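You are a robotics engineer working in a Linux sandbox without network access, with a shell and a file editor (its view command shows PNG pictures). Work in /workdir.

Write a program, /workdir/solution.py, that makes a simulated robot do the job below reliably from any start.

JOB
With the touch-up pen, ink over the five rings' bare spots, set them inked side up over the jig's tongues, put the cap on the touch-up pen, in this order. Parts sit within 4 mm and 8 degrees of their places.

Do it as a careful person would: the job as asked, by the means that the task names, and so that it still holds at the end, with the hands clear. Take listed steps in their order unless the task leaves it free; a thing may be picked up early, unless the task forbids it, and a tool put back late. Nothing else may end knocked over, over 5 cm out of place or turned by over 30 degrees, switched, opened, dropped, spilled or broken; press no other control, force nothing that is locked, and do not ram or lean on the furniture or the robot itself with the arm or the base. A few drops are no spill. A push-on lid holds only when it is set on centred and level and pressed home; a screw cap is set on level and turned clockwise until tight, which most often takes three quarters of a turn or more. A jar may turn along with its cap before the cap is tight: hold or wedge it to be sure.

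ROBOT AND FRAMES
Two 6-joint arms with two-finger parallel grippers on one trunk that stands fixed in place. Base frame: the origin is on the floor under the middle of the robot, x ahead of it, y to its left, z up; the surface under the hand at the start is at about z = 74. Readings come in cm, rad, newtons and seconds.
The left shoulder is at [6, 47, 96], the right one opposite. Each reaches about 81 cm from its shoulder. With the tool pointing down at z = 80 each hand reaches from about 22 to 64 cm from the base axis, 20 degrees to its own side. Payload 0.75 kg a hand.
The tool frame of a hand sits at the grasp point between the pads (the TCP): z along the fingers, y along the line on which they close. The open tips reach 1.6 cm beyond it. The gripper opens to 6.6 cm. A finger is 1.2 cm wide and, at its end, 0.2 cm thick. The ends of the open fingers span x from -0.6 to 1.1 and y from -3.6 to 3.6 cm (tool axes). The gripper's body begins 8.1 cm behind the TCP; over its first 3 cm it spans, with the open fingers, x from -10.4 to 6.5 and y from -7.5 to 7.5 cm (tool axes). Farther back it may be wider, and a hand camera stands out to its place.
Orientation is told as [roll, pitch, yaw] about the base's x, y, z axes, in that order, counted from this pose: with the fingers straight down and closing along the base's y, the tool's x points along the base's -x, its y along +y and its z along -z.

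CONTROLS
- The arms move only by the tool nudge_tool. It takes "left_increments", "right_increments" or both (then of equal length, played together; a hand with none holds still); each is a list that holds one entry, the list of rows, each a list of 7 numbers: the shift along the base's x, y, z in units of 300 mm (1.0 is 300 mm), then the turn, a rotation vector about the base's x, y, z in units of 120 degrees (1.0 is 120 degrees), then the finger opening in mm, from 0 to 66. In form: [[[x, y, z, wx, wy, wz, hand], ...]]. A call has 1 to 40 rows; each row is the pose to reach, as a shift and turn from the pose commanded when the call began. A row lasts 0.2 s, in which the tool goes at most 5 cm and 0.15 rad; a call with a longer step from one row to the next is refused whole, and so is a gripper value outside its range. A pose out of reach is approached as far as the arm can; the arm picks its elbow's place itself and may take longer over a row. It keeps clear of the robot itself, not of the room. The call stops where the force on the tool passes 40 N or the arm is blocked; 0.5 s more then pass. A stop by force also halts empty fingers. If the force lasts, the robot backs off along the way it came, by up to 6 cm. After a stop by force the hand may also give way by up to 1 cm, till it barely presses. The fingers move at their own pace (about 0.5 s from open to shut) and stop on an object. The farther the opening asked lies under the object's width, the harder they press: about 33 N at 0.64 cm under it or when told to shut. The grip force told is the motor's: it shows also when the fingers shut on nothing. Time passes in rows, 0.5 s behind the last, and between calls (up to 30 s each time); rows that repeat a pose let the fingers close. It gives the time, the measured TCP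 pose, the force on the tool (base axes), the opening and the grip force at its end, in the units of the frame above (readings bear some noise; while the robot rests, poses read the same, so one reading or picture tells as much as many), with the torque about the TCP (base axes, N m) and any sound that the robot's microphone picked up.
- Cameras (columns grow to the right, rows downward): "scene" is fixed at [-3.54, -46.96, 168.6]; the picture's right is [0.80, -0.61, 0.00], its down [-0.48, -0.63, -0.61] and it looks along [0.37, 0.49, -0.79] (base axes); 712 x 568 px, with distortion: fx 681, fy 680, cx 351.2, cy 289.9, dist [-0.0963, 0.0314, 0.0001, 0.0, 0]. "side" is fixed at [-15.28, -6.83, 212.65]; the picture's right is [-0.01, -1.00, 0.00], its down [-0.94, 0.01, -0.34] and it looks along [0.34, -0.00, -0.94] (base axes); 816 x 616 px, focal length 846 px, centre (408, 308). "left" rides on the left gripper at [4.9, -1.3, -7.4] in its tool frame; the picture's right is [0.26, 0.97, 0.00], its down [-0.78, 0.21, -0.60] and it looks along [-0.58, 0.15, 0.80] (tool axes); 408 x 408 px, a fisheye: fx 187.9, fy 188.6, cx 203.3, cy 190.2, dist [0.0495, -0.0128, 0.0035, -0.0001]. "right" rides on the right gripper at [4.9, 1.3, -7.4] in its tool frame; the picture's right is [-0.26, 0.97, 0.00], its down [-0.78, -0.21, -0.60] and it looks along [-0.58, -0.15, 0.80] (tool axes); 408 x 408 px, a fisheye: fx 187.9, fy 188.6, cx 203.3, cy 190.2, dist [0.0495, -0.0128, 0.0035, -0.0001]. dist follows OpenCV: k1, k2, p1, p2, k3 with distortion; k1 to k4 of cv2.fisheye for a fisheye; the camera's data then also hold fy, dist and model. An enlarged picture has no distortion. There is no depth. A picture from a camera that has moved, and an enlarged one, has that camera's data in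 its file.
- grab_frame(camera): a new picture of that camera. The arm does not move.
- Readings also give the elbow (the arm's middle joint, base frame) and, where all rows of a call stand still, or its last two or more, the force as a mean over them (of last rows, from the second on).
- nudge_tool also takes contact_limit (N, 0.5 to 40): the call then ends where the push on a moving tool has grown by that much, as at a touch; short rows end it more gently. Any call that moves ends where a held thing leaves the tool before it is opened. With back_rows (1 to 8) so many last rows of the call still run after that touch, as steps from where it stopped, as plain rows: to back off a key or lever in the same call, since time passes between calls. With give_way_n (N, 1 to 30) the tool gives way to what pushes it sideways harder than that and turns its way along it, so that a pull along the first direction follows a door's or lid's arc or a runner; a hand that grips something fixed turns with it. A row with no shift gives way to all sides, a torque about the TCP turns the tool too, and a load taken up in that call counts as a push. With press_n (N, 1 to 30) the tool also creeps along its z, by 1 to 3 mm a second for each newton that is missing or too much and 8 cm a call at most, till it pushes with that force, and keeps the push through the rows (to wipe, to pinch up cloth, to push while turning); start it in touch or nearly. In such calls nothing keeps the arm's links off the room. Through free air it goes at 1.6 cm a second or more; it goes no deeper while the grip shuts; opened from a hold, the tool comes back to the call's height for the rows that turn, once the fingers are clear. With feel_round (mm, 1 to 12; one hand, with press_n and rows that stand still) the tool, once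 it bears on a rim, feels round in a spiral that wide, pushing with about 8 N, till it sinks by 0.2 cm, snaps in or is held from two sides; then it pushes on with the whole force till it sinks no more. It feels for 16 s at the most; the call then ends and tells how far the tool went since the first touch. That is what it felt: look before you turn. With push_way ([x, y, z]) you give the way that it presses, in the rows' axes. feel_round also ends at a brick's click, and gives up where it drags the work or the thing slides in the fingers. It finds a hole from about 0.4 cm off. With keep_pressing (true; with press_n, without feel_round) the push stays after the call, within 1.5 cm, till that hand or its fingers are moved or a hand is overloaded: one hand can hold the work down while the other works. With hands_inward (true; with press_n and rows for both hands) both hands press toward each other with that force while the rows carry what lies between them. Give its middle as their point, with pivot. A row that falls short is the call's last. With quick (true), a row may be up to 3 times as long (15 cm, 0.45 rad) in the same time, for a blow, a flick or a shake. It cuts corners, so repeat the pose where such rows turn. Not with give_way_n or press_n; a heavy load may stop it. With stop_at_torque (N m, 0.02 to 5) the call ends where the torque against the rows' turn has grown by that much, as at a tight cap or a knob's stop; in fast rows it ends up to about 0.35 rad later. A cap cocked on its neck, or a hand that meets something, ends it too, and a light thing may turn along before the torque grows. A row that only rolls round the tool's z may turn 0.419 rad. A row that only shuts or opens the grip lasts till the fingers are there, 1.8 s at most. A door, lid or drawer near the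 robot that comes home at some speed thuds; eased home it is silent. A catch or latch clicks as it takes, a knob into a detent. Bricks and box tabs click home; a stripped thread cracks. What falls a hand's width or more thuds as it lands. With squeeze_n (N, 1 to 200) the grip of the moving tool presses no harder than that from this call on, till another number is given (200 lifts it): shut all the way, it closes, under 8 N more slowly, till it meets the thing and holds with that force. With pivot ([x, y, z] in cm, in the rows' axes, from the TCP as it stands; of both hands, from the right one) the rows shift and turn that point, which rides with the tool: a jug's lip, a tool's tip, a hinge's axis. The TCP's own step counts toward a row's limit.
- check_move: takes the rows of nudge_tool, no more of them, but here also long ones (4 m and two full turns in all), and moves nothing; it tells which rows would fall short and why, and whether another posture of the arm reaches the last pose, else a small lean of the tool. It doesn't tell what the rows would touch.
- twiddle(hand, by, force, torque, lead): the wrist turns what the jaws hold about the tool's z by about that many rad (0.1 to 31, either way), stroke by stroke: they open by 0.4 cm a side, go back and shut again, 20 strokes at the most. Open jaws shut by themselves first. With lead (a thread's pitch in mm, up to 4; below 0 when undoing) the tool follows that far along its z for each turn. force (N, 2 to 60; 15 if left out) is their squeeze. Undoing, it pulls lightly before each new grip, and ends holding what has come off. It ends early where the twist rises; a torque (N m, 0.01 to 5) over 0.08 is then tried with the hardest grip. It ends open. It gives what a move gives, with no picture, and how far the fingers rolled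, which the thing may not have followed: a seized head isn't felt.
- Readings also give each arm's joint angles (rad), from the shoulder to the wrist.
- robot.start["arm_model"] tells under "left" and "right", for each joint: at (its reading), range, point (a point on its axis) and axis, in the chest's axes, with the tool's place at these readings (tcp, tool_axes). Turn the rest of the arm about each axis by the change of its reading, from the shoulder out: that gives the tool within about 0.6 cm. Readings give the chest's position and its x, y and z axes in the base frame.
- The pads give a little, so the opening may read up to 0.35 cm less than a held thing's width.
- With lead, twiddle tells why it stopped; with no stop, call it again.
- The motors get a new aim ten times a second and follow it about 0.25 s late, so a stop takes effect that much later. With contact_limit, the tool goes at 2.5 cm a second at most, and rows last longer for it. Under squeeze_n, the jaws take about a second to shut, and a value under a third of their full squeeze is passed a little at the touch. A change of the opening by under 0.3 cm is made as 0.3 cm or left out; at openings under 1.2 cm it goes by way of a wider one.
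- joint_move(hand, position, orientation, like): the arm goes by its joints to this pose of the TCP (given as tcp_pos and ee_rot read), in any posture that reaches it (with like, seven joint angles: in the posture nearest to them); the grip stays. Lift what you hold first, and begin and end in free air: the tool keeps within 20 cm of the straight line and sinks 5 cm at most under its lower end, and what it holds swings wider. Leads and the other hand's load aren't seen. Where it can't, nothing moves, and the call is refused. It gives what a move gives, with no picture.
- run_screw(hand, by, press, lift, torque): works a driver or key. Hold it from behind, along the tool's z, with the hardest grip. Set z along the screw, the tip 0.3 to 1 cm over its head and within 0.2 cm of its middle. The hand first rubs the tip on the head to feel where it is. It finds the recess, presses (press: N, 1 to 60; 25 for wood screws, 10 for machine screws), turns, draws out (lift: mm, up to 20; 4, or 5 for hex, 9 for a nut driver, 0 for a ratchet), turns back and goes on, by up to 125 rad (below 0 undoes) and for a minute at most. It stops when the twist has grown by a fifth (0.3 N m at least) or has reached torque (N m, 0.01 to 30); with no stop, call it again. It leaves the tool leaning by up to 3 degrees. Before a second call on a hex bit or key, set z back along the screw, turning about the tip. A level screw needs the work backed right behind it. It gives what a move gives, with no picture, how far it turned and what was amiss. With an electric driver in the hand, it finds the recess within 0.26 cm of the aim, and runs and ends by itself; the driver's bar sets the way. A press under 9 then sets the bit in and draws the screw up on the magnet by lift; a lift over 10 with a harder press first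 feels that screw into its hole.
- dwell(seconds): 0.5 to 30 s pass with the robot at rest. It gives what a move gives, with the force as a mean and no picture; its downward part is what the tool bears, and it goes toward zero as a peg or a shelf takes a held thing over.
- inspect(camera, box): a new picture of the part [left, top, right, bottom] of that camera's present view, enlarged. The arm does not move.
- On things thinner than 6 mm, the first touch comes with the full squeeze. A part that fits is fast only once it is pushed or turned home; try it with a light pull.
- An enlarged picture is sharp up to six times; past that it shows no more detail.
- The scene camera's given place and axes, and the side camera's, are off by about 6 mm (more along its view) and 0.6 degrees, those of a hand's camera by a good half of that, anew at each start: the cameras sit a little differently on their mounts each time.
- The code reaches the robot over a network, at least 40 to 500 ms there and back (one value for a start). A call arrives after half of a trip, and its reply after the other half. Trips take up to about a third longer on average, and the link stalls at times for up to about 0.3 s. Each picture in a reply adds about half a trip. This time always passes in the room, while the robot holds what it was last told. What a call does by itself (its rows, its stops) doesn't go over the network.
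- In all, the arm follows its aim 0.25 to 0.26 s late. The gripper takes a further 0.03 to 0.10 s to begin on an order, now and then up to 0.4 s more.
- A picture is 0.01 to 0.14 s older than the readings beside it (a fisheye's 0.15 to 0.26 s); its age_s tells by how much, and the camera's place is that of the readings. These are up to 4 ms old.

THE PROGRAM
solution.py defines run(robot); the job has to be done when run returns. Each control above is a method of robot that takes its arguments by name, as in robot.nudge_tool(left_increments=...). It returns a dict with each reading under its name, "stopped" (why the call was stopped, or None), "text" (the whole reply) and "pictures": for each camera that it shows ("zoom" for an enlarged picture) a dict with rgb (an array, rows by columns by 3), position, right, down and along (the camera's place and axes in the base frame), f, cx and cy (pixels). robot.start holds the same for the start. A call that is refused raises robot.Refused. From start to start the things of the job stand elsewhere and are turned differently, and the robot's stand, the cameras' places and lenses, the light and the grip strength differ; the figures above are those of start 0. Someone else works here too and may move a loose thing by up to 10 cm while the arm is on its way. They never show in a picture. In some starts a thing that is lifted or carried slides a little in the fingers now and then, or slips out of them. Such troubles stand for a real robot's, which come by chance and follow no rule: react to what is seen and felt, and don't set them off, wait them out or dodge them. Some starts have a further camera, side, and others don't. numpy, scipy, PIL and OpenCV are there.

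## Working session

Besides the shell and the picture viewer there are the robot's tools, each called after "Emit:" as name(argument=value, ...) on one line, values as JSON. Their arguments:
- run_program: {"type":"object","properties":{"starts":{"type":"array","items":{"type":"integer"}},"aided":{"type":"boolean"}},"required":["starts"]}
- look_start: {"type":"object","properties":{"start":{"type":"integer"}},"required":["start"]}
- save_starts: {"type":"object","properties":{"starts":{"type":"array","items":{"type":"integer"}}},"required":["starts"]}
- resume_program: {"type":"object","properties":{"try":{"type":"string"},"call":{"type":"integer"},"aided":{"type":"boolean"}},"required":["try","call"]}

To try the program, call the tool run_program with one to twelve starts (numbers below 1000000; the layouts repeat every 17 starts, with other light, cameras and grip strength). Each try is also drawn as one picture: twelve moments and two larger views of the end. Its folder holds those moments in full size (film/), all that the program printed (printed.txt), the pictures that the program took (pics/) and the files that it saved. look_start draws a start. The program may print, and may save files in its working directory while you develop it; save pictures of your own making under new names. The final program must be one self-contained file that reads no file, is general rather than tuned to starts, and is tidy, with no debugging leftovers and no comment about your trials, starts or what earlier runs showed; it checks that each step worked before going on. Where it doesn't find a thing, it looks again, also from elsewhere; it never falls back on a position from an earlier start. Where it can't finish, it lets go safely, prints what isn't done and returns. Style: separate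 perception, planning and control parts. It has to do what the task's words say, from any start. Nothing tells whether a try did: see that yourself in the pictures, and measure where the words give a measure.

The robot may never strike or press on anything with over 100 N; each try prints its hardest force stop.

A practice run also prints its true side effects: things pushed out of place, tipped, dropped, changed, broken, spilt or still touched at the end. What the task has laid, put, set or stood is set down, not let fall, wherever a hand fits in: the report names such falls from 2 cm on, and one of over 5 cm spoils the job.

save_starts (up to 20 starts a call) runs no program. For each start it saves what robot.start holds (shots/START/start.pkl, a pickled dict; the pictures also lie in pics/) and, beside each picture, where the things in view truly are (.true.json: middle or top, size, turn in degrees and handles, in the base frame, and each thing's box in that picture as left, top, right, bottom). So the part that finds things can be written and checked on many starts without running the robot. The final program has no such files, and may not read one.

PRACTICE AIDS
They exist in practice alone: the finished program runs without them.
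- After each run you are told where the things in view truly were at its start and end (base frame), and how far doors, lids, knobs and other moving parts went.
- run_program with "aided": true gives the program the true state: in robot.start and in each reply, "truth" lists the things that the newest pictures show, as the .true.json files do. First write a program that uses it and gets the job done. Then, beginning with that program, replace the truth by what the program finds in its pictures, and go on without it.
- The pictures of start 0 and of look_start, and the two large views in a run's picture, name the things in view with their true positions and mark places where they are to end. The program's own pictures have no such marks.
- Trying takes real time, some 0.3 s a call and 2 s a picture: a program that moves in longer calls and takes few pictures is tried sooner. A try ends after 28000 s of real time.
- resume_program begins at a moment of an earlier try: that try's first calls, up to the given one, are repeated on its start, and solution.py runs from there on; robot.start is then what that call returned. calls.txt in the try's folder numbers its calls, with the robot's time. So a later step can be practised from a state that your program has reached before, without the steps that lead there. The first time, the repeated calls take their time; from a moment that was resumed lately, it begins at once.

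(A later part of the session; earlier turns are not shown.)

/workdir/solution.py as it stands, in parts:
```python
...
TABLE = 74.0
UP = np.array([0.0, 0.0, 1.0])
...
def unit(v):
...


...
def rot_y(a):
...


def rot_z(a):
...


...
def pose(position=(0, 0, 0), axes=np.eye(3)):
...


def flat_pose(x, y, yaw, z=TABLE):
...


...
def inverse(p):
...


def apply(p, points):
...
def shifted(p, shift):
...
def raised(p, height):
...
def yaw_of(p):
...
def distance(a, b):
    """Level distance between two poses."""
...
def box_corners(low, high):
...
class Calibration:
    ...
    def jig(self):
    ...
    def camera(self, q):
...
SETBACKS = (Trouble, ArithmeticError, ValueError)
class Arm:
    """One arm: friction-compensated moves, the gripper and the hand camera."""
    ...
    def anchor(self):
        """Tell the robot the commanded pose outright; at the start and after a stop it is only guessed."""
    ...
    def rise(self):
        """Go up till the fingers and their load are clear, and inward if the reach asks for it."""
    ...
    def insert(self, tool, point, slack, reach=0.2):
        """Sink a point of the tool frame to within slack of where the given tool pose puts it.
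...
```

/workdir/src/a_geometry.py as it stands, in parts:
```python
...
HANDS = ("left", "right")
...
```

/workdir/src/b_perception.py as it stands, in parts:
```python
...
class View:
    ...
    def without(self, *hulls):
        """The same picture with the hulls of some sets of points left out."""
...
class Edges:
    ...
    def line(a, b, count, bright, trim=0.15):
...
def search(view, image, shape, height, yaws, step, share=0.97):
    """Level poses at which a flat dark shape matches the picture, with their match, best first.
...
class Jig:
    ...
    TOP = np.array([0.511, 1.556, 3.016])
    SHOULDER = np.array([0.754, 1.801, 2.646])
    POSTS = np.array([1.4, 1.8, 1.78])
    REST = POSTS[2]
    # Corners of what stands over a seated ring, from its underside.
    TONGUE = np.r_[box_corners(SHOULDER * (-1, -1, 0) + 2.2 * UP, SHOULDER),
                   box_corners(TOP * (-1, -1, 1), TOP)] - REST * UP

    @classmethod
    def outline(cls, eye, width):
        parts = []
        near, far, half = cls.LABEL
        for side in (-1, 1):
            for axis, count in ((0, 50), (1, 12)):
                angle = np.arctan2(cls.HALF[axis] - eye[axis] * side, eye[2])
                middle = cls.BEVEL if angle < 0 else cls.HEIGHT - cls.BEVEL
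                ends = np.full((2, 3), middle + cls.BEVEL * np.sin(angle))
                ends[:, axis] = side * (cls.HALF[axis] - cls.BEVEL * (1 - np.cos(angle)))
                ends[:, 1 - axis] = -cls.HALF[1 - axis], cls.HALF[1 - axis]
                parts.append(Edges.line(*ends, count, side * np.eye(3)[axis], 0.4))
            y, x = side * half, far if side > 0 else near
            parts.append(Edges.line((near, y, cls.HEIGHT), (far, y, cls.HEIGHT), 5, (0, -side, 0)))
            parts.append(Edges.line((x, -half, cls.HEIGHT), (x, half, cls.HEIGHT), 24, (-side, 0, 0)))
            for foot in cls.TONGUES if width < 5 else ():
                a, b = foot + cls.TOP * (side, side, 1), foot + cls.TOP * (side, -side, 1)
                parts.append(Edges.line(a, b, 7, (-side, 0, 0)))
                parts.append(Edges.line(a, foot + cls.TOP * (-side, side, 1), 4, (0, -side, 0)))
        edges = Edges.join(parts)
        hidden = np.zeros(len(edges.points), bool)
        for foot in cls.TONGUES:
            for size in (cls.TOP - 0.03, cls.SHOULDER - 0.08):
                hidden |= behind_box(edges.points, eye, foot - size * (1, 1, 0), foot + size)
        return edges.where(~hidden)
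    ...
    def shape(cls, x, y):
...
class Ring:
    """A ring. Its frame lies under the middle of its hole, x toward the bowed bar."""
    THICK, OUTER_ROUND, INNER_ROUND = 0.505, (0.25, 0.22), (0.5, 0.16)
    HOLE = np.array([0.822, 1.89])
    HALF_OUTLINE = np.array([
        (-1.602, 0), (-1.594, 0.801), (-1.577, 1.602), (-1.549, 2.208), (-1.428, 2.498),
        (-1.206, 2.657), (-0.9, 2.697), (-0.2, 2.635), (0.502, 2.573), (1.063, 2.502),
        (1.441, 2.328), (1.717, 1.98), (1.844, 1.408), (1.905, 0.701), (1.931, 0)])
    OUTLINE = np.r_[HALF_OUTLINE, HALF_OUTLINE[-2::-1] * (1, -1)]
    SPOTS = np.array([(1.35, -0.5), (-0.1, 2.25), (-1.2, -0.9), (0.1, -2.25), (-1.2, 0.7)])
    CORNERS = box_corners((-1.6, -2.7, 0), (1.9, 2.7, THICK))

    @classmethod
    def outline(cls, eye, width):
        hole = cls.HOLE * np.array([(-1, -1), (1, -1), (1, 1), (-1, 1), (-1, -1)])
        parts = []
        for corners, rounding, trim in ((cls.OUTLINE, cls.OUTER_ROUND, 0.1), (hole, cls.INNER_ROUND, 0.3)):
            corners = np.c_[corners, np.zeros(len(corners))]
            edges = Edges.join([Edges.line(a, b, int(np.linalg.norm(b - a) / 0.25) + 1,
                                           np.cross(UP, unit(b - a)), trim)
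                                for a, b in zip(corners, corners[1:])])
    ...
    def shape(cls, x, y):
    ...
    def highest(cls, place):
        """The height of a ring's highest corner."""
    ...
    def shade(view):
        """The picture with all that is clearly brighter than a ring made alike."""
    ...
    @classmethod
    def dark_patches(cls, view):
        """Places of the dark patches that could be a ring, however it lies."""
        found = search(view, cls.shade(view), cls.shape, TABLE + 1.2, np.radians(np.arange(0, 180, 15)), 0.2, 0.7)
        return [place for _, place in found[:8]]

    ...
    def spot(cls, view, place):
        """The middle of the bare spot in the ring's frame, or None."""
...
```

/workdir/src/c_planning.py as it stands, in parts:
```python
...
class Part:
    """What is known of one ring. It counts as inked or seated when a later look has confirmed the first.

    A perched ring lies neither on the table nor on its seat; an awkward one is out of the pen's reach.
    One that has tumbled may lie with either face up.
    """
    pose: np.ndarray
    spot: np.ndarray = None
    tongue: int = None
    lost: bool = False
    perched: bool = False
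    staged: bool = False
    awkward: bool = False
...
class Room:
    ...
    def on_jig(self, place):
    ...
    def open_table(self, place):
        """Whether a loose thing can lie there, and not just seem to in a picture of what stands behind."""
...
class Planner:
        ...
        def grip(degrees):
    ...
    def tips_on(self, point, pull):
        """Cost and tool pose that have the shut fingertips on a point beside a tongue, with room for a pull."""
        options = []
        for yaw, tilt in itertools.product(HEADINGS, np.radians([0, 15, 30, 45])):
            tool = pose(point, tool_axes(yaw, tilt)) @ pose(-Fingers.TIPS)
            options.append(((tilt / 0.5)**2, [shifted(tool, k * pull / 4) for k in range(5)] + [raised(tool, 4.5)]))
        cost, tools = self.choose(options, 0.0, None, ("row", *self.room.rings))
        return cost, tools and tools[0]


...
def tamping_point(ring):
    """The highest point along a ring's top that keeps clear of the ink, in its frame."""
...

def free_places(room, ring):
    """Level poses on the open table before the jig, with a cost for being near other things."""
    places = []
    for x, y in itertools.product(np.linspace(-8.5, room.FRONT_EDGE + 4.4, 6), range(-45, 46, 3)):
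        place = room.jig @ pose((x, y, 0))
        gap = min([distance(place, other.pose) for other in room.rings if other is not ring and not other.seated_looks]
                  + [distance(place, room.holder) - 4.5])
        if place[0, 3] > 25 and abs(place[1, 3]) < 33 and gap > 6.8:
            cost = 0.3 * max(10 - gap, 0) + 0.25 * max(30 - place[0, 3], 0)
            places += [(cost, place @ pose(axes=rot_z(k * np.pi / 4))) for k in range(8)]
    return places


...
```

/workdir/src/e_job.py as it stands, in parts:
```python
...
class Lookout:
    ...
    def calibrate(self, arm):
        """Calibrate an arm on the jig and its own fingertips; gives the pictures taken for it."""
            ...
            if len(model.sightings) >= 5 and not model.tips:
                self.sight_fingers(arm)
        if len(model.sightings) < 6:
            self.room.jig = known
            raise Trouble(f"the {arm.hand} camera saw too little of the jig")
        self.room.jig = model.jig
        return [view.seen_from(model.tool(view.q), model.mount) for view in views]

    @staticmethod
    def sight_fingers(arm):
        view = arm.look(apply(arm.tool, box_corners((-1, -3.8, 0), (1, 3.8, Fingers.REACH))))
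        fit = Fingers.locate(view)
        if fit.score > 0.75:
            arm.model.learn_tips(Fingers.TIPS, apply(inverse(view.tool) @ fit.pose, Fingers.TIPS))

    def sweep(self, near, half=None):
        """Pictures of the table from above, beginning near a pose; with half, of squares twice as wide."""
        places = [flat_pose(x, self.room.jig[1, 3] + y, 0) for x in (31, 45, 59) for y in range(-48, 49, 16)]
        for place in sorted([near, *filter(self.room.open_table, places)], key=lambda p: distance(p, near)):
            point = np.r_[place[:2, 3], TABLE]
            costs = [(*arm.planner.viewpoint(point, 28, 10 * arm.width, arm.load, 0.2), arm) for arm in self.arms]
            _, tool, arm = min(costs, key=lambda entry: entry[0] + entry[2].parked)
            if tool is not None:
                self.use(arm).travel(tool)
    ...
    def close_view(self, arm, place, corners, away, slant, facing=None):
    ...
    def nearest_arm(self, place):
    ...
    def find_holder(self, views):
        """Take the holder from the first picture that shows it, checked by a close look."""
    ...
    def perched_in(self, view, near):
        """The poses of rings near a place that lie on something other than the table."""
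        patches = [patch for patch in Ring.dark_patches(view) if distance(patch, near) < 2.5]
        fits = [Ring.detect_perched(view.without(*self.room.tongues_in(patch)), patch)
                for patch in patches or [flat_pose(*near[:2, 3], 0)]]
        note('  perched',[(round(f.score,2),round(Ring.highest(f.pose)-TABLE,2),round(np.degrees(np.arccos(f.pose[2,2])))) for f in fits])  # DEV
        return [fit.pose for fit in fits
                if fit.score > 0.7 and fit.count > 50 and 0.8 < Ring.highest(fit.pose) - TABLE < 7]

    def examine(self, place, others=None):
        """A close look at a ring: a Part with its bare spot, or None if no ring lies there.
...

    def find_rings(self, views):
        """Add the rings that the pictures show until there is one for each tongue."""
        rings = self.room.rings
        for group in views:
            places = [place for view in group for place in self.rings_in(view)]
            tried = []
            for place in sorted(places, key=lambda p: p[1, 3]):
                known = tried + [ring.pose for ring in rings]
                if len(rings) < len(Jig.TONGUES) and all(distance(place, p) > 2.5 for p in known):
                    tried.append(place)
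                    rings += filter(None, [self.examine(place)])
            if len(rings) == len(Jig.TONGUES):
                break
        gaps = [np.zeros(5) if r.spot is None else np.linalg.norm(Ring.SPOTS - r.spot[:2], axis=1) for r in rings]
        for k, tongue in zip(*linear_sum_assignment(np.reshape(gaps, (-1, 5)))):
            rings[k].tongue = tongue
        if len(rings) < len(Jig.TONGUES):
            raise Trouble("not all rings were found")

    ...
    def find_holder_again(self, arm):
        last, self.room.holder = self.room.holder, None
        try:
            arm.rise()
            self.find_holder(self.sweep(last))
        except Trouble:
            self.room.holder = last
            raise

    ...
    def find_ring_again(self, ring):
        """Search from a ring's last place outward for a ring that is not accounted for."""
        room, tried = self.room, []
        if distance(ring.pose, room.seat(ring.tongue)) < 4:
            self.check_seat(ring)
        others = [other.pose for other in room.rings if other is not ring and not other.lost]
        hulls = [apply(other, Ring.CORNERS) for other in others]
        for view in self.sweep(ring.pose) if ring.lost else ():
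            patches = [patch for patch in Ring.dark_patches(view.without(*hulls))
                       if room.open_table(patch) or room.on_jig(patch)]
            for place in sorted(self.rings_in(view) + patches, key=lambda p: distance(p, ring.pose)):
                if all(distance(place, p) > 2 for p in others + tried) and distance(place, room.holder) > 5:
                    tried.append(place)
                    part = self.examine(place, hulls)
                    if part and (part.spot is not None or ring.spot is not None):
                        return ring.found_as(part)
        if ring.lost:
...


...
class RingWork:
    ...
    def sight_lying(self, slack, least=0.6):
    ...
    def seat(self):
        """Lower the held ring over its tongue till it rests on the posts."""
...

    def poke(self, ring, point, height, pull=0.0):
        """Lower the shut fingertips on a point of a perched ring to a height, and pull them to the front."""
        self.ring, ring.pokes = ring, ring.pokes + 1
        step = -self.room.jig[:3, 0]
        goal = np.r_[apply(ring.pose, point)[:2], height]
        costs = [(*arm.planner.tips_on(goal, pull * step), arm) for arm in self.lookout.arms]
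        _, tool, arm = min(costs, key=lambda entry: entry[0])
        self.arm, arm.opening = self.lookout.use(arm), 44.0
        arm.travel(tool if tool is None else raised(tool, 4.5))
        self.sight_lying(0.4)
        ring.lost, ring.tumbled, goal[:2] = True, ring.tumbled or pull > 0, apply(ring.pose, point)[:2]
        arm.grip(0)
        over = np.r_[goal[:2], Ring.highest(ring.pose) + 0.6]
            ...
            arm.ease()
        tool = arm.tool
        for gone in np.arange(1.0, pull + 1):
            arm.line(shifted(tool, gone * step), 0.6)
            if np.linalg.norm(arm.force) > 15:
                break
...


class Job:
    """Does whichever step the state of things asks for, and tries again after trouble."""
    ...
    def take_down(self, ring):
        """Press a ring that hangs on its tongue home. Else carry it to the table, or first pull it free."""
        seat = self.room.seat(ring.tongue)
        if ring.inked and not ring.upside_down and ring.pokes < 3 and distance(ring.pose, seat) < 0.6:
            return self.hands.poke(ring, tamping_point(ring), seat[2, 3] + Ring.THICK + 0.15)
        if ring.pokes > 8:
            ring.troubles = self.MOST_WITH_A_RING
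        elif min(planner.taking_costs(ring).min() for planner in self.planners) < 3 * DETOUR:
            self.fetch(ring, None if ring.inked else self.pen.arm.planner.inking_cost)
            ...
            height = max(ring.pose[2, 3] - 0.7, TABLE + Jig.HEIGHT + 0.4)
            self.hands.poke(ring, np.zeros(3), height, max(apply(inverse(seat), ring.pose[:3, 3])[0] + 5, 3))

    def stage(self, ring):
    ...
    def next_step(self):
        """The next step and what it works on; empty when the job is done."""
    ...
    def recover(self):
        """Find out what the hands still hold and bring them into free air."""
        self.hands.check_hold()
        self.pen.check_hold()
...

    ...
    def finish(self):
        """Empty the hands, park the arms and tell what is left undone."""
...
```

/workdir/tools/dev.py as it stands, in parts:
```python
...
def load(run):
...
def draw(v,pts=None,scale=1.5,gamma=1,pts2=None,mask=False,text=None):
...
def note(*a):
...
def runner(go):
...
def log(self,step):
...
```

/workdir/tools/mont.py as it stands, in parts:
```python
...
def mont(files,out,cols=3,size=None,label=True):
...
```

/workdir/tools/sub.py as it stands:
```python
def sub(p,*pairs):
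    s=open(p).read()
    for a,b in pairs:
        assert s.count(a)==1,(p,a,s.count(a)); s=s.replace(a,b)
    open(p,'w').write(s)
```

```bash
cd /workdir && ls runs/082_start6021 && ls runs/082_start6021/pics | grep png | sed -n 1,200p | tr '\n' ' ' && sed -n 85,135p runs/082_start6021/calls.txt | cut -c1-160 && cat runs/082_start6021/printed.txt; cat tools/seated.py; cat tools/mont.py
```

```text
calls.txt
film
film.png
pics
printed.txt
solution.py
000_left.png 000_right.png 000_scene.png 000_side.png 006_left.png 009_left.png 012_left.png 014_left.png 017_left.png 019_left.png 022_left.png 023_zoom.png 025_left.png 029_left.png 032_left.png 034_left.png 037_left.png 042_right.png 044_right.png 047_right.png 049_right.png 052_right.png 053_zoom.png 055_right.png 059_right.png 062_right.png 064_right.png 067_right.png 069_zoom.png 072_zoom.png 076_zoom.png 079_zoom.png 081_zoom.png 084_zoom.png 086_zoom.png 090_left.png 092_zoom.png 095_zoom.png 097_zoom.png 1034_zoom.png 1036_zoom.png 1038_zoom.png 1051_zoom.png 1054_zoom.png 1060_zoom.png 1080_zoom.png 1084_zoom.png 1090_zoom.png 1092_zoom.png 1105_zoom.png 1108_zoom.png 1114_zoom.png 1131_zoom.png 1136_zoom.png 1138_zoom.png 1140_zoom.png 1148_zoom.png 1151_zoom.png 1157_zoom.png 115_zoom.png 1185_zoom.png 1189_zoom.png 1193_zoom.png 1195_zoom.png 120_left.png 1213_zoom.png 1215_zoom.png 1224_zoom.png 1228_zoom.png 1230_zoom.png 123_left.png 1241_zoom.png 1246_left.png 1248_zoom.png 1250_zoom.png 1252_zoom.png 1254_zoom.png 1256_zoom.png 1258_zoom.png 125_left.png 127_left.png 1283_zoom.png 1285_zoom.png 1291_zoom.png 1307_zoom.png 130_left.png 1311_zoom.png 1313_zoom.png 1316_zoom.png 1318_zoom.png 1320_zoom.png 1323_zoom.png 1325_zoom.png 132_left.png 1330_zoom.png 1332_zoom.png 1333_zoom.png 1335_zoom.png 1336_zoom.png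 134_left.png 1371_zoom.png 1373_zoom.png 1374_zoom.png 1376_zoom.png 1377_zoom.png 137_left.png 139_left.png 142_left.png 1430_zoom.png 145_zoom.png 147_zoom.png 149_left.png 152_left.png 154_left.png 156_zoom.png 159_zoom.png 162_right.png 165_right.png 167_right.png 169_right.png 171_right.png 174_right.png 177_right.png 181_left.png 183_left.png 185_left.png 187_left.png 190_left.png 192_left.png 194_left.png 196_left.png 200_left.png 202_zoom.png 204_zoom.png 206_left.png 209_left.png 211_left.png 213_zoom.png 215_zoom.png 219_right.png 221_right.png 223_right.png 225_right.png 227_right.png 230_right.png 233_right.png 236_left.png 239_left.png 241_left.png 243_left.png 245_left.png 247_left.png 250_left.png 252_left.png 255_left.png 257_zoom.png 259_zoom.png 262_left.png 264_left.png 266_left.png 268_zoom.png 270_zoom.png 274_right.png 276_right.png 278_right.png 280_right.png 282_right.png 284_right.png 288_right.png 291_left.png 293_left.png 295_left.png 297_left.png 300_left.png 302_left.png 304_left.png 306_left.png 309_left.png 311_zoom.png 313_zoom.png 316_left.png 318_left.png 320_left.png 322_zoom.png 324_zoom.png 327_right.png 330_right.png 332_right.png 334_right.png 336_right.png 338_right.png 341_right.png 345_left.png 347_left.png 349_left.png 351_left.png 353_left.png 355_left.png 357_left.png 359_left.png 85 180.2 s nudge_tool
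86 181.2 s nudge_tool
87 182.1 s nudge_tool
88 183.1 s nudge_tool
89 184.0 s nudge_tool
90 185.9 s nudge_tool
91 187.9 s nudge_tool
92 188.1 s inspect
93 190.8 s nudge_tool
94 192.1 s nudge_tool
95 193.1 s joint_move
96 195.3 s nudge_tool
97 195.5 s grab_frame
98 198.7 s nudge_tool
99 198.9 s grab_frame
100 202.9 s nudge_tool
101 203.1 s grab_frame
102 208.9 s nudge_tool
103 209.1 s grab_frame
104 214.3 s nudge_tool
105 214.5 s grab_frame
106 220.6 s nudge_tool
107 220.8 s grab_frame
108 224.8 s nudge_tool
109 225.1 s grab_frame
110 230.6 s nudge_tool
111 230.8 s grab_frame
112 233.8 s nudge_tool
113 234.0 s grab_frame
114 239.9 s nudge_tool
115 241.5 s nudge_tool
116 241.7 s grab_frame
117 247.8 s nudge_tool
118 248.0 s inspect
119 251.4 s nudge_tool
120 251.6 s inspect
121 257.6 s nudge_tool
122 257.8 s grab_frame
123 261.6 s nudge_tool
124 261.9 s grab_frame
125 267.9 s nudge_tool
126 268.1 s grab_frame
127 275.1 s nudge_tool
128 275.3 s inspect
129 278.4 s nudge_tool
130 278.6 s inspect
131 284.1 s nudge_tool
132 289.1 s nudge_tool
133 289.3 s grab_frame
134 293.4 s nudge_tool
135 293.6 s grab_frame
Trying again: a ring is not where it was.
Trying again: the left arm was stopped: stopped in row 6 (left hand): the held thing left the tool; the commanded pose is now the measured one.
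Trying again: a ring was not found again.
Trying again: a ring was not found again.
Trying again: a ring was not found again.
Trying again: a ring was not found again.
Trying again: a ring was not found again.
Trying again: a ring was not found again.
Trying again: a ring was not found again.
Trying again: a ring was not found again.
Trying again: a ring was not found again.
Trying again: a ring was not found again.
Trying again: the left arm was stopped: stopped in row 5 (left hand): the held thing left the tool; the commanded pose is now the measured one.
Not done: 1 rings not inked, 1 rings not on the jig.
import sys,glob,os
from PIL import Image,ImageDraw
import numpy as np
def five(d):
    fs=sorted(glob.glob(d+'/pics/*_zoom.png'),key=lambda f:int(os.path.basename(f).split('_')[0]))
    out=[]
    for f in fs[::-1]:
        a=np.array(Image.open(f).convert('RGB')).astype(int); h=a.shape[0]
        c=a[h//4:3*h//4,h//4:3*h//4]
        wood=((a[...,0]-a[...,2])>45).mean()
        if ((c[...,2]-c[...,0])>12).mean()>0.25 and wood<0.01 and (c.sum(-1)<210).mean()>0.15: out.append(f)
        if len(out)==5: break
    return out[::-1]
ds=sorted(sum([glob.glob(f'/workdir/runs/{p}*') for p in sys.argv[1:]],[]))
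S=150; o=Image.new('RGB',(10*S+8,S*((len(ds)+1)//2)),(255,255,255))
for i,d in enumerate(ds):
    for k,f in enumerate(five(d)):
        im=Image.open(f).convert('RGB'); h=im.width
        im=im.crop((int(.23*h),int(.25*h),int(.77*h),int(.79*h))).resize((S,S),Image.LANCZOS)
        if k==0: ImageDraw.Draw(im).text((2,2),d.split('start')[1],fill=(255,0,255))
        o.paste(im,((i%2)*(5*S+8)+k*S,i//2*S))
o.save('/tmp/m.png')
import sys
from PIL import Image, ImageDraw
def mont(files,out,cols=3,size=None,label=True):
    ims=[Image.open(f).convert('RGB') if isinstance(f,str) else Image.fromarray(f) for f in files]
    if size: ims=[im.resize((size,int(size*im.height/im.width)),Image.LANCZOS) for im in ims]
    w=max(i.width for i in ims);h=max(i.height for i in ims)
    rows=(len(ims)+cols-1)//cols
    W=Image.new('RGB',(cols*w,rows*h))
    d=ImageDraw.Draw(W)
    for k,im in enumerate(ims):
        W.paste(im,((k%cols)*w,(k//cols)*h))
        if label and isinstance(files[k],str): d.text(((k%cols)*w+3,(k//cols)*h+3),files[k].split('/')[-1],fill=(255,0,0))
    W.save(out)
if __name__=='__main__':
    mont(sys.argv[4:],sys.argv[1],int(sys.argv[2]),int(sys.argv[3]) or None)
```

```bash
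cd /workdir/runs/082_start6021/pics && python /workdir/tools/mont.py /tmp/m.png 4 380 115_zoom.png 120_left.png 123_left.png 125_left.png 142_left.png 145_zoom.png 147_zoom.png 154_left.png 156_zoom.png 159_zoom.png 202_zoom.png 204_zoom.png; cat 145_zoom.json | head -c 900
```

```text
{"position": [53.91, 27.08, 90.75], "right": [0.1615, 0.9831, -0.0867], "down": [0.6364, -0.0365, 0.7705], "along": [0.7543, -0.1796, -0.6315], "f": 401.6, "cx": 234.0, "cy": 501.4, "age_s": 0.224}
```

View /tmp/m.png

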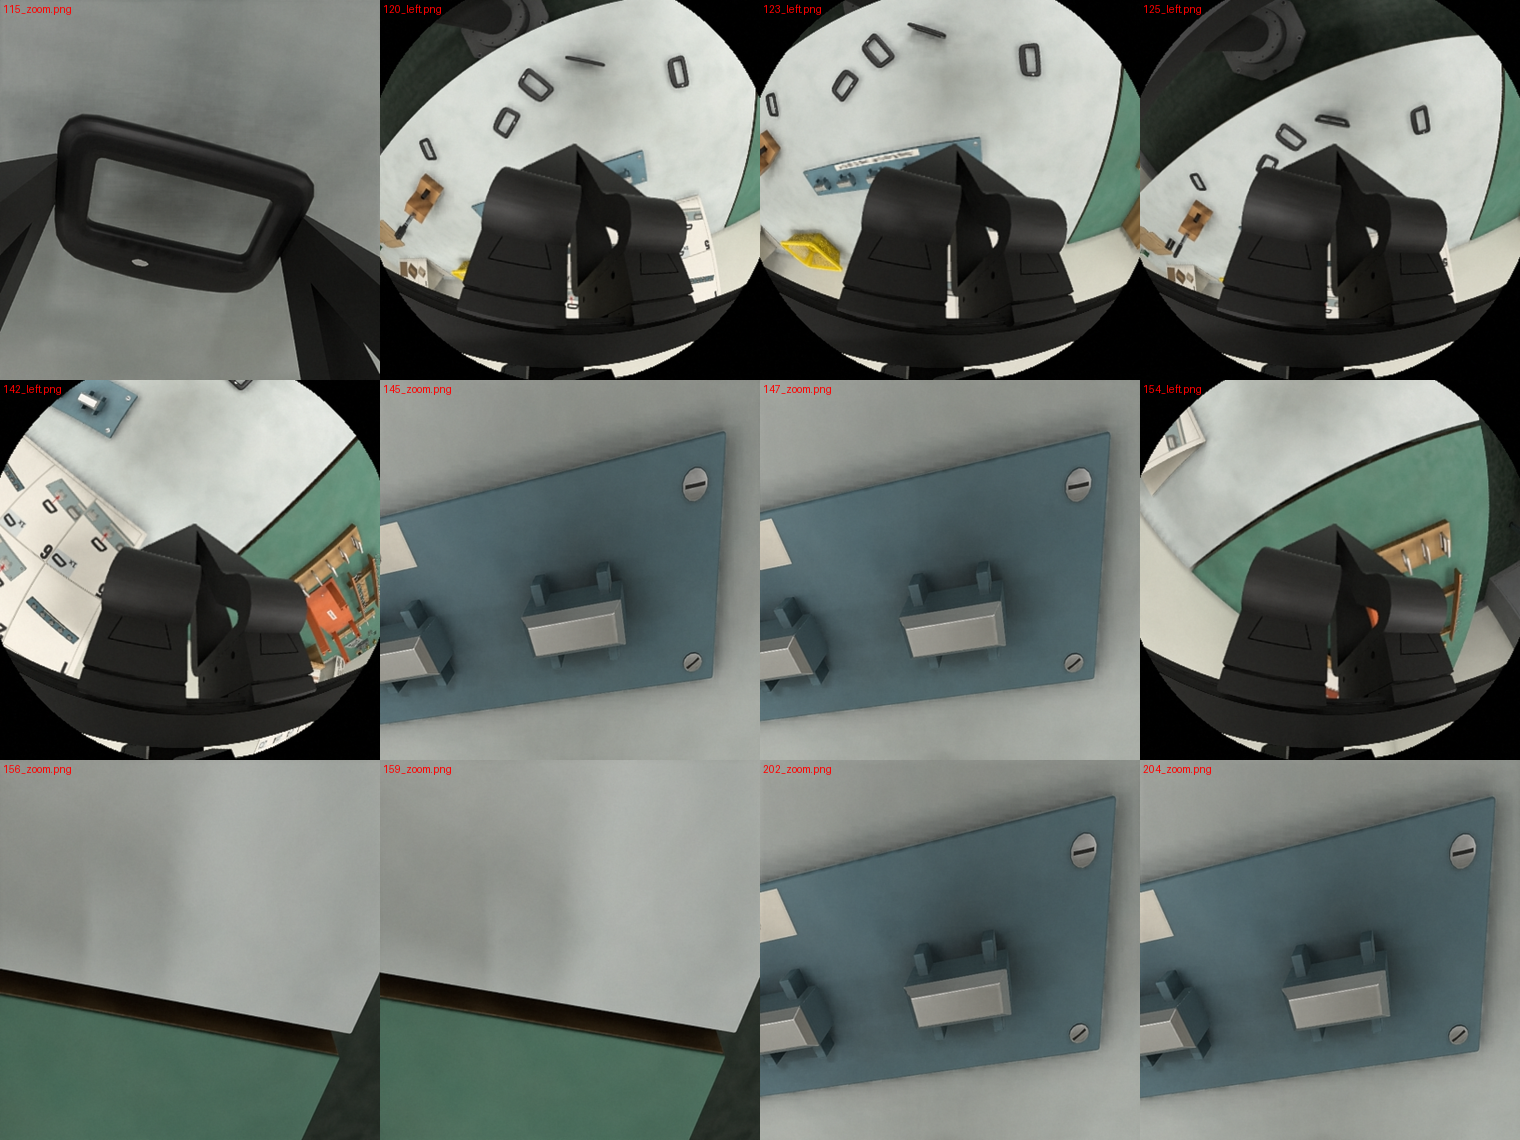

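```bash
cd /workdir && cp -r src /tmp/src_081 && cat > /tmp/ed.py <<'EOF'
import sys; sys.path.insert(0,'/workdir/tools')
from sub import sub
sub('/workdir/src/b_perception.py',
('''    @classmethod
    def fit(cls, view, place, slack=0.5, tilt=0.01):
''','''    @staticmethod
    def edge_shape(x, y):
        """The bar as which a ring that stands on edge shows from above."""
        return (np.abs(x) < 0.45) & (np.abs(y) < 2.2), (np.abs(x) < 1.6) & (np.abs(y) < 3.6)

    @classmethod
    def fit(cls, view, place, slack=0.5, tilt=0.01):
'''),
('''    def dark_patches(cls, view):
        """Places of the dark patches that could be a ring, however it lies."""
        found = search(view, cls.shade(view), cls.shape, TABLE + 1.2, np.radians(np.arange(0, 180, 15)), 0.2, 0.7)
''','''    def dark_patches(cls, view, shape):
        """Places of the dark patches that have roughly this shape."""
        found = search(view, cls.shade(view), shape, TABLE + 1.2, np.radians(np.arange(0, 180, 15)), 0.2, 0.7)
'''),
('''    @classmethod
    def fit_perched(cls, view, place):
''','''    @classmethod
    def detect_standing(cls, view, bar):
        """The best fit of a ring that stands on any of its edges near a dark bar, its top toward the camera."""
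        fits, upright = [], rot_y(np.sign(apply(inverse(bar), view.eye)[0]) * np.pi / 2)
        for quarter, x, y in itertools.product(range(4), (0, -0.6, 0.6), (0, -0.6, 0.6)):
            guess = bar @ pose((x, y, 0), upright @ rot_z(quarter * np.pi / 2)) @ pose(-cls.MIDDLE)
            guess = raised(guess, TABLE - apply(guess, cls.CORNERS)[:, 2].min())
            fits.append(cls.fit_perched(view, cls.fit_perched(view, guess).pose))
        return min(fits, key=lambda fit: fit.misfit if fit.count > 50 else np.inf)

    @staticmethod
    def stands(place):
        return abs(place[2, 2]) < 0.35

    @classmethod
    def fit_perched(cls, view, place):
'''),
('''    CORNERS = box_corners((-1.6, -2.7, 0), (1.9, 2.7, THICK))
''','''    CORNERS = box_corners((-1.6, -2.7, 0), (1.9, 2.7, THICK))
    MIDDLE = CORNERS.mean(0)
'''))
sub('/workdir/src/c_planning.py',
('''    A perched ring lies neither on the table nor on its seat; an awkward one is out of the pen's reach.
''','''    A perched ring lies flat neither on the table nor on its seat; an awkward one is out of the pen's reach.
'''),
('''        """Cost and tool pose that have the shut fingertips on a point beside a tongue, with room for a pull."""
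''','''        """Cost and tool pose that have the shut fingertips on a point at a ring, with room for a pull."""
'''),
('''def free_places(room, ring):
''','''def tipping_stroke(room, ring):
    """Start, in its frame, and way of a push that lays a standing ring onto the open table, first of all top up."""
    outward = unit(ring.pose[:3, 2] * (1, 1, 0))
    sides = [side for side in (1, -1) if room.open_table(shifted(ring.pose, -4.5 * side * outward))] or [1, -1]
    side = sides[ring.pokes % len(sides)]
    return Ring.MIDDLE + 2.4 * side * UP, -4.0 * side * outward


def free_places(room, ring):
'''))
sub('/workdir/src/e_job.py',
('''        patches = [patch for patch in Ring.dark_patches(view) if distance(patch, near) < 2.5]
''','''        patches = [patch for patch in Ring.dark_patches(view, Ring.shape) if distance(patch, near) < 2.5]
'''),
('''    def find_rings(self, views):
''','''    def examine_standing(self, place, others):
        """Look for a dark bar from above, then at its two sides: a Part if a ring stands there, else None."""
        arm, corners, part = self.nearest_arm(place), box_corners((-3.5, -3.5, 0), (3.5, 3.5, 4)), None
        view = self.close_view(arm, place, corners, 22, 0.0).without(*others)
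        bars = [bar for bar in Ring.dark_patches(view, Ring.edge_shape) if distance(bar, place) < 3]
        for bar, about in itertools.product(bars[:1], (0, np.pi)):
            view = self.close_view(arm, bar, corners, 18, 0.7, yaw_of(bar) + about).without(*others)
            fit = Ring.detect_standing(view, bar)
            note('  standing %.2f %d'%(fit.score,fit.count),np.round(apply(fit.pose,Ring.MIDDLE),2),np.round(fit.pose[:3,2],2),np.round(apply(inverse(bar),view.eye),1),Ring.spot(view,fit.pose))  # DEV
            if fit.score > 0.75 and fit.count > 50 and Ring.stands(fit.pose):
                part = Part(fit.pose, Ring.spot(view, fit.pose), perched=True)
                if part.spot is not None:
                    break
        return part

    def find_rings(self, views):
'''),
('''            patches = [patch for patch in Ring.dark_patches(view.without(*hulls))
                       if room.open_table(patch) or room.on_jig(patch)]
''','''            patches = [patch for shape in (Ring.shape, Ring.edge_shape)
                       for patch in Ring.dark_patches(view.without(*hulls), shape)
                       if room.open_table(patch) or room.on_jig(patch)]
            note('  patches',[np.round(p[:2,3],1).tolist() for p in patches])  # DEV
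'''),
('''                    part = self.examine(place, hulls)
''','''                    part = self.examine(place, hulls) or self.examine_standing(place, hulls)
'''),
('''    def poke(self, ring, point, height, pull=0.0):
        """Lower the shut fingertips on a point of a perched ring to a height, and pull them to the front."""
        self.ring, ring.pokes = ring, ring.pokes + 1
        step = -self.room.jig[:3, 0]
        goal = np.r_[apply(ring.pose, point)[:2], height]
        costs = [(*arm.planner.tips_on(goal, pull * step), arm) for arm in self.lookout.arms]
''','''    def poke(self, ring, height, point, pull=np.zeros(3)):
        """Lower the shut fingertips to a height at a point of a perched ring's frame, and pull them along."""
        self.ring, ring.pokes = ring, ring.pokes + 1
        goal = np.r_[apply(ring.pose, point)[:2], height]
        costs = [(*arm.planner.tips_on(goal, pull), arm) for arm in self.lookout.arms]
'''),
('''        self.sight_lying(0.4)
        ring.lost, ring.tumbled, goal[:2] = True, ring.tumbled or pull > 0, apply(ring.pose, point)[:2]
''','''        if not Ring.stands(ring.pose):
            self.sight_lying(0.4)
        ring.lost, ring.tumbled, goal[:2] = True, ring.tumbled or pull.any(), apply(ring.pose, point)[:2]
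'''),
('''        for gone in np.arange(1.0, pull + 1):
            arm.line(shifted(tool, gone * step), 0.6)
''','''        for gone in np.arange(1.0, np.linalg.norm(pull) + 0.9):
            arm.line(shifted(tool, gone * unit(pull)), 0.6)
'''),
('''        """Press a ring that hangs on its tongue home. Else carry it to the table, or first pull it free."""
''','''        """Press a ring that hangs on its tongue home, and tip one over that stands on edge.

        Any other is carried to the table, or first pulled free.
        """
'''),
('''            return self.hands.poke(ring, tamping_point(ring), seat[2, 3] + Ring.THICK + 0.15)
        if ring.pokes > 8:
            ring.troubles = self.MOST_WITH_A_RING
''','''            return self.hands.poke(ring, seat[2, 3] + Ring.THICK + 0.15, tamping_point(ring))
        if ring.pokes > 8:
            ring.troubles = self.MOST_WITH_A_RING
        elif Ring.stands(ring.pose):
            self.hands.poke(ring, Ring.highest(ring.pose) - 1.0, *tipping_stroke(self.room, ring))
'''),
('''            self.hands.poke(ring, np.zeros(3), height, max(apply(inverse(seat), ring.pose[:3, 3])[0] + 5, 3))
''','''            length = max(apply(inverse(seat), ring.pose[:3, 3])[0] + 5, 3)
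            self.hands.poke(ring, height, np.zeros(3), -length * seat[:3, 0])
'''),
('''        """Find out what the hands still hold and bring them into free air."""
''','''        """Find out what the hands still hold and bring them into free air; empty ones open, to free the view."""
'''),
('''                arm.rise()
                arm.anchor()
''','''                arm.rise()
                arm.anchor()
                if arm.load is None and arm.width < 0.6:
                    arm.grip(Arm.OPEN)
'''))
EOF
python /tmp/ed.py && grep -n "dark_patches\|\.poke(" src/*.py tools/*.py | cut -c1-150
cat > tools/exp_stand0.py <<'EOF'
from dev import *
def mend(job):
    for _ in range(24):
        try:
            if job.hands.grip is None and not any(r.lost or r.perched or r.tumbled or r.upside_down for r in job.room.rings): return True
            step=job.next_step(); job.log(step); step[0](*step[1:])
        except SETBACKS as e:
            note('TROUBLE',repr(e),[f.name for f in traceback.extract_tb(e.__traceback__)][1:]); job.recover()
def go(robot):
    job=Job(robot)
    L=job.lookout
    for arm in job.arms: L.views+=L.calibrate(arm); arm.calibrated=True
    L.find_holder(L.views[::-1])
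    try: L.find_rings([L.views])
    except Trouble: pass
    room=job.room
    note('rings',[(r.tongue,r.pose[:2,3]) for r in room.rings])
    k=(set(range(5))-{r.tongue for r in room.rings}).pop()
    room.rings.append(Part(flat_pose(36,21,0),np.r_[Ring.SPOTS[k],Ring.THICK],k,lost=True,tumbled=True))
    note('MENDED',mend(job))
    job.finish()
run=runner(go)
EOF
cp tools/exp_stand0.py tools/exp.py && python tools/build.py dev && cat solution.py
```

```text
src/b_perception.py:457:    def dark_patches(cls, view, shape):
src/e_job.py:122:        patches = [patch for patch in Ring.dark_patches(view, Ring.shape) if distance(patch, near) < 2.5]
src/e_job.py:149:        bars = [bar for bar in Ring.dark_patches(view, Ring.edge_shape) if distance(bar, place) < 3]
src/e_job.py:268:                       for patch in Ring.dark_patches(view.without(*hulls), shape)
src/e_job.py:818:            return self.hands.poke(ring, seat[2, 3] + Ring.THICK + 0.15, tamping_point(ring))
src/e_job.py:822:            self.hands.poke(ring, Ring.highest(ring.pose) - 1.0, *tipping_stroke(self.room, ring))
src/e_job.py:828:            self.hands.poke(ring, height, np.zeros(3), -length * seat[:3, 0])
import sys; sys.path.insert(0,'/workdir/tools')
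from exp import run
```

Emit:
resume_program(try="082_start6021", call=97, aided=true)

```text
start 6021: the program crashed; ended at 196 s after 0 calls; force stops 0; side effects: none; picture: runs/083_start6021/film.png
truly, at the start (base frame, cm): touch-up pen middle [47.0, -24.5, 81.7], turned -71.0 degrees; drying jig middle [58.4, 9.0, 75.5], turned -90.0 degrees; coated ring middle [37.8, 25.2, 74.2], turned -122.0 degrees; coated ring middle [42.5, 38.6, 74.2], turned -178.0 degrees; coated ring middle [40.8, 8.9, 74.2], turned 122.0 degrees; coated ring middle [46.3, 19.4, 74.2], turned -150.0 degrees; coated ring middle [37.3, -11.0, 74.2], turned 162.0 degrees; pen cap middle [45.1, -18.6, 76.5], turned -71.0 degrees; pen holder middle [46.1, -21.3, 77.3], turned -71.0 degrees
truly, at the end (base frame, cm): touch-up pen middle [47.0, -24.5, 81.7], turned -71.0 degrees; drying jig middle [58.4, 9.0, 75.5], turned -90.0 degrees; coated ring middle [36.9, 24.2, 75.8], turned -122.0 degrees; coated ring middle [42.5, 38.6, 74.2], turned -178.0 degrees; coated ring middle [40.8, 8.9, 74.2], turned 122.0 degrees; coated ring middle [37.6, 16.1, 74.2], turned -154.0 degrees; coated ring middle [37.3, -11.0, 74.2], turned 162.0 degrees; drying leaflet middle [79.6, 21.3, 87.3], turned -97.0 degrees; ring bundle middle [54.6, -59.0, 76.1], turned -75.0 degrees; tray left front ear middle [43.5, -77.2, 74.1], turned to 0.0 degrees (shut 90.0, open 0.0); pen cap middle [45.1, -18.6, 76.5], turned -71.0 degrees; tray left inner wall middle [52.6, -71.7, 74.1], turned to 0.0 degrees (shut 90.0, open 0.0); pen holder middle [46.1, -21.3, 77.3], turned -71.0 degrees
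truly, parts that move: tray left front ear turns from 90 (shut) to 0 (open) degrees: 0 at the start, 0 to 0 on the way, 0 at the end; tray left inner wall turns from 90 (shut) to 0 (open) degrees: 0 at the start, 0 to 0 on the way, 0 at the end; tray left wall top turns from 90 (shut) to 0 (open) degrees: 0 at the start, 0 to 0 on the way, 0 at the end
Traceback (most recent call last):
  File "/workdir/tools/dev.py", line 105, in run
    try: go(Counted(robot))
         ~~^^^^^^^^^^^^^^^^
  File "/workdir/tools/exp.py", line 10, in go
    job=Job(robot)
  File "/workdir/src/e_job.py", line 779, in __init__
    self.arms = [Arm(robot, hand, self.room) for hand in HANDS]
                 ~~~^^^^^^^^^^^^^^^^^^^^^^^^
  File "/workdir/src/d_control.py", line 31, in __init__
    self.lens = start["pictures"][hand]
                ~~~~~~~~~~~~~~~~~^^^^^^
KeyError: 'right'
```

```bash
cd /workdir && python - <<'EOF'
import sys; sys.path.insert(0,'/workdir/tools')
from sub import sub
sub('/workdir/tools/exp_stand0.py',("    job=Job(robot)\n","""    robot.dwell(seconds=3); r=robot.dwell(seconds=1)
    pics={h:robot.grab_frame(camera=h)['pictures'][h] for h in HANDS}
    robot.start={**robot.start,**r,'pictures':pics}
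    job=Job(robot)
    job.arms[0].grip(66)
"""))
EOF
cp tools/exp_stand0.py tools/exp.py
```

```text
(no output)
```

Emit:
resume_program(try="082_start6021", call=97, aided=true)

```text
start 6021: the program ran to its end; ended at 422 s after 111 calls; force stops 0; side effects: none; picture: runs/084_start6021/film.png
truly, at the start (base frame, cm): touch-up pen middle [47.0, -24.5, 81.7], turned -71.0 degrees; drying jig middle [58.4, 9.0, 75.5], turned -90.0 degrees; coated ring middle [37.8, 25.2, 74.2], turned -122.0 degrees; coated ring middle [42.5, 38.6, 74.2], turned -178.0 degrees; coated ring middle [40.8, 8.9, 74.2], turned 122.0 degrees; coated ring middle [46.3, 19.4, 74.2], turned -150.0 degrees; coated ring middle [37.3, -11.0, 74.2], turned 162.0 degrees; pen cap middle [45.1, -18.6, 76.5], turned -71.0 degrees; pen holder middle [46.1, -21.3, 77.3], turned -71.0 degrees
truly, at the end (base frame, cm): touch-up pen middle [47.0, -24.5, 81.7], turned -71.0 degrees; drying jig middle [58.4, 9.0, 75.5], turned -90.0 degrees; coated ring middle [35.4, 25.2, 74.2], turned -119.0 degrees; coated ring middle [42.5, 38.6, 74.2], turned -178.0 degrees; coated ring middle [40.8, 8.9, 74.2], turned 122.0 degrees; coated ring middle [37.6, 16.1, 74.2], turned -154.0 degrees; coated ring middle [37.3, -11.0, 74.2], turned 162.0 degrees; ring bundle middle [54.6, -59.0, 76.1], turned -75.0 degrees; raw slider middle [43.9, 79.5, 76.5], turned -90.0 degrees; tray left front ear middle [43.5, -77.2, 74.1], turned to 0.0 degrees (shut 90.0, open 0.0); tray left inner wall middle [52.6, -71.7, 74.1], turned to 0.0 degrees (shut 90.0, open 0.0); raw rectangle ring middle [48.2, 79.5, 76.5], turned -90.0 degrees; pen holder middle [46.1, -21.3, 77.3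], turned -71.0 degrees; tray left wall top middle [52.6, -74.5, 74.1], turned to 0.0 degrees (shut 90.0, open 0.0)
truly, parts that move: tray left front ear turns from 90 (shut) to 0 (open) degrees: 0 at the start, 0 to 0 on the way, 0 at the end; tray left inner wall turns from 90 (shut) to 0 (open) degrees: 0 at the start, 0 to 0 on the way, 0 at the end; tray left wall top turns from 90 (shut) to 0 (open) degrees: 0 at the start, 0 to 0 on the way, 0 at the end
Not done: 5 rings not inked, 5 rings not on the jig, the pen not capped.
```

```bash
cd /workdir && cut -c1-200 runs/084_start6021/notes.txt | grep -v "^      low" && python - <<'EOF'
import sys; sys.path[:0]=['/workdir/tools','/workdir/src']
from dev import *
d=load('084_start6021')
L=[e for e in d['log']][-12:]
mont([cv2.resize(draw(e['view'],scale=1,text=e['tag'][-40:]),(300,300)) for e in L],'/tmp/m.png',6)
EOF
```

```text
  anchored [ 0.  0. -0. -0.  0.  0.]
  anchored [0. 0. 0. 0. 0. 0.]
rings [(np.int64(4), array([ 38.03, -10.31])), (np.int64(2), array([41.36,  9.44])), (np.int64(3), array([37.86, 16.66])), (np.int64(1), array([42.57, 39.18]))]
STEP find_ring_again 0 t 339.4 look 27 call 64
  patches [[37.2, 24.5], [57.0, 59.3], [63.8, 59.3], [58.2, 2.3], [58.2, 17.1], [68.4, 59.3], [59.0, -4.1], [58.6, 11.3]]
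  perched [(0.64, np.float64(3.52), 91)]
  perched [(0.69, np.float64(3.2), 45)]
  standing 1.00 124 [37.11 24.68 75.89] [ 0.85 -0.52 -0.02] [-10.4  -0.9  16.7] [ 1.42 -0.52  0.5 ]
STEP take_down 0 t 365.1 look 32 call 76
STEP find_ring_again 0 t 402.8 look 32 call 102
  patches [[35.6, 25.8], [51.0, 59.4], [36.6, 25.0], [69.8, 59.6], [55.2, 59.4], [60.8, 59.4], [58.2, 10.2], [58.4, 17.6]]
  perched [(1.0, np.float64(0.57), 1)]
STEP check_face 0 t 409.0 look 34 call 106
  face 1.00 0.96 [ 0.95 -0.08  0.51  0.18  0.4 ] [-1.  1. 13.]
  face 1.00 0.98 [0.98 0.45 0.   0.   0.26] [-4. -0. 12.]
MENDED True
```

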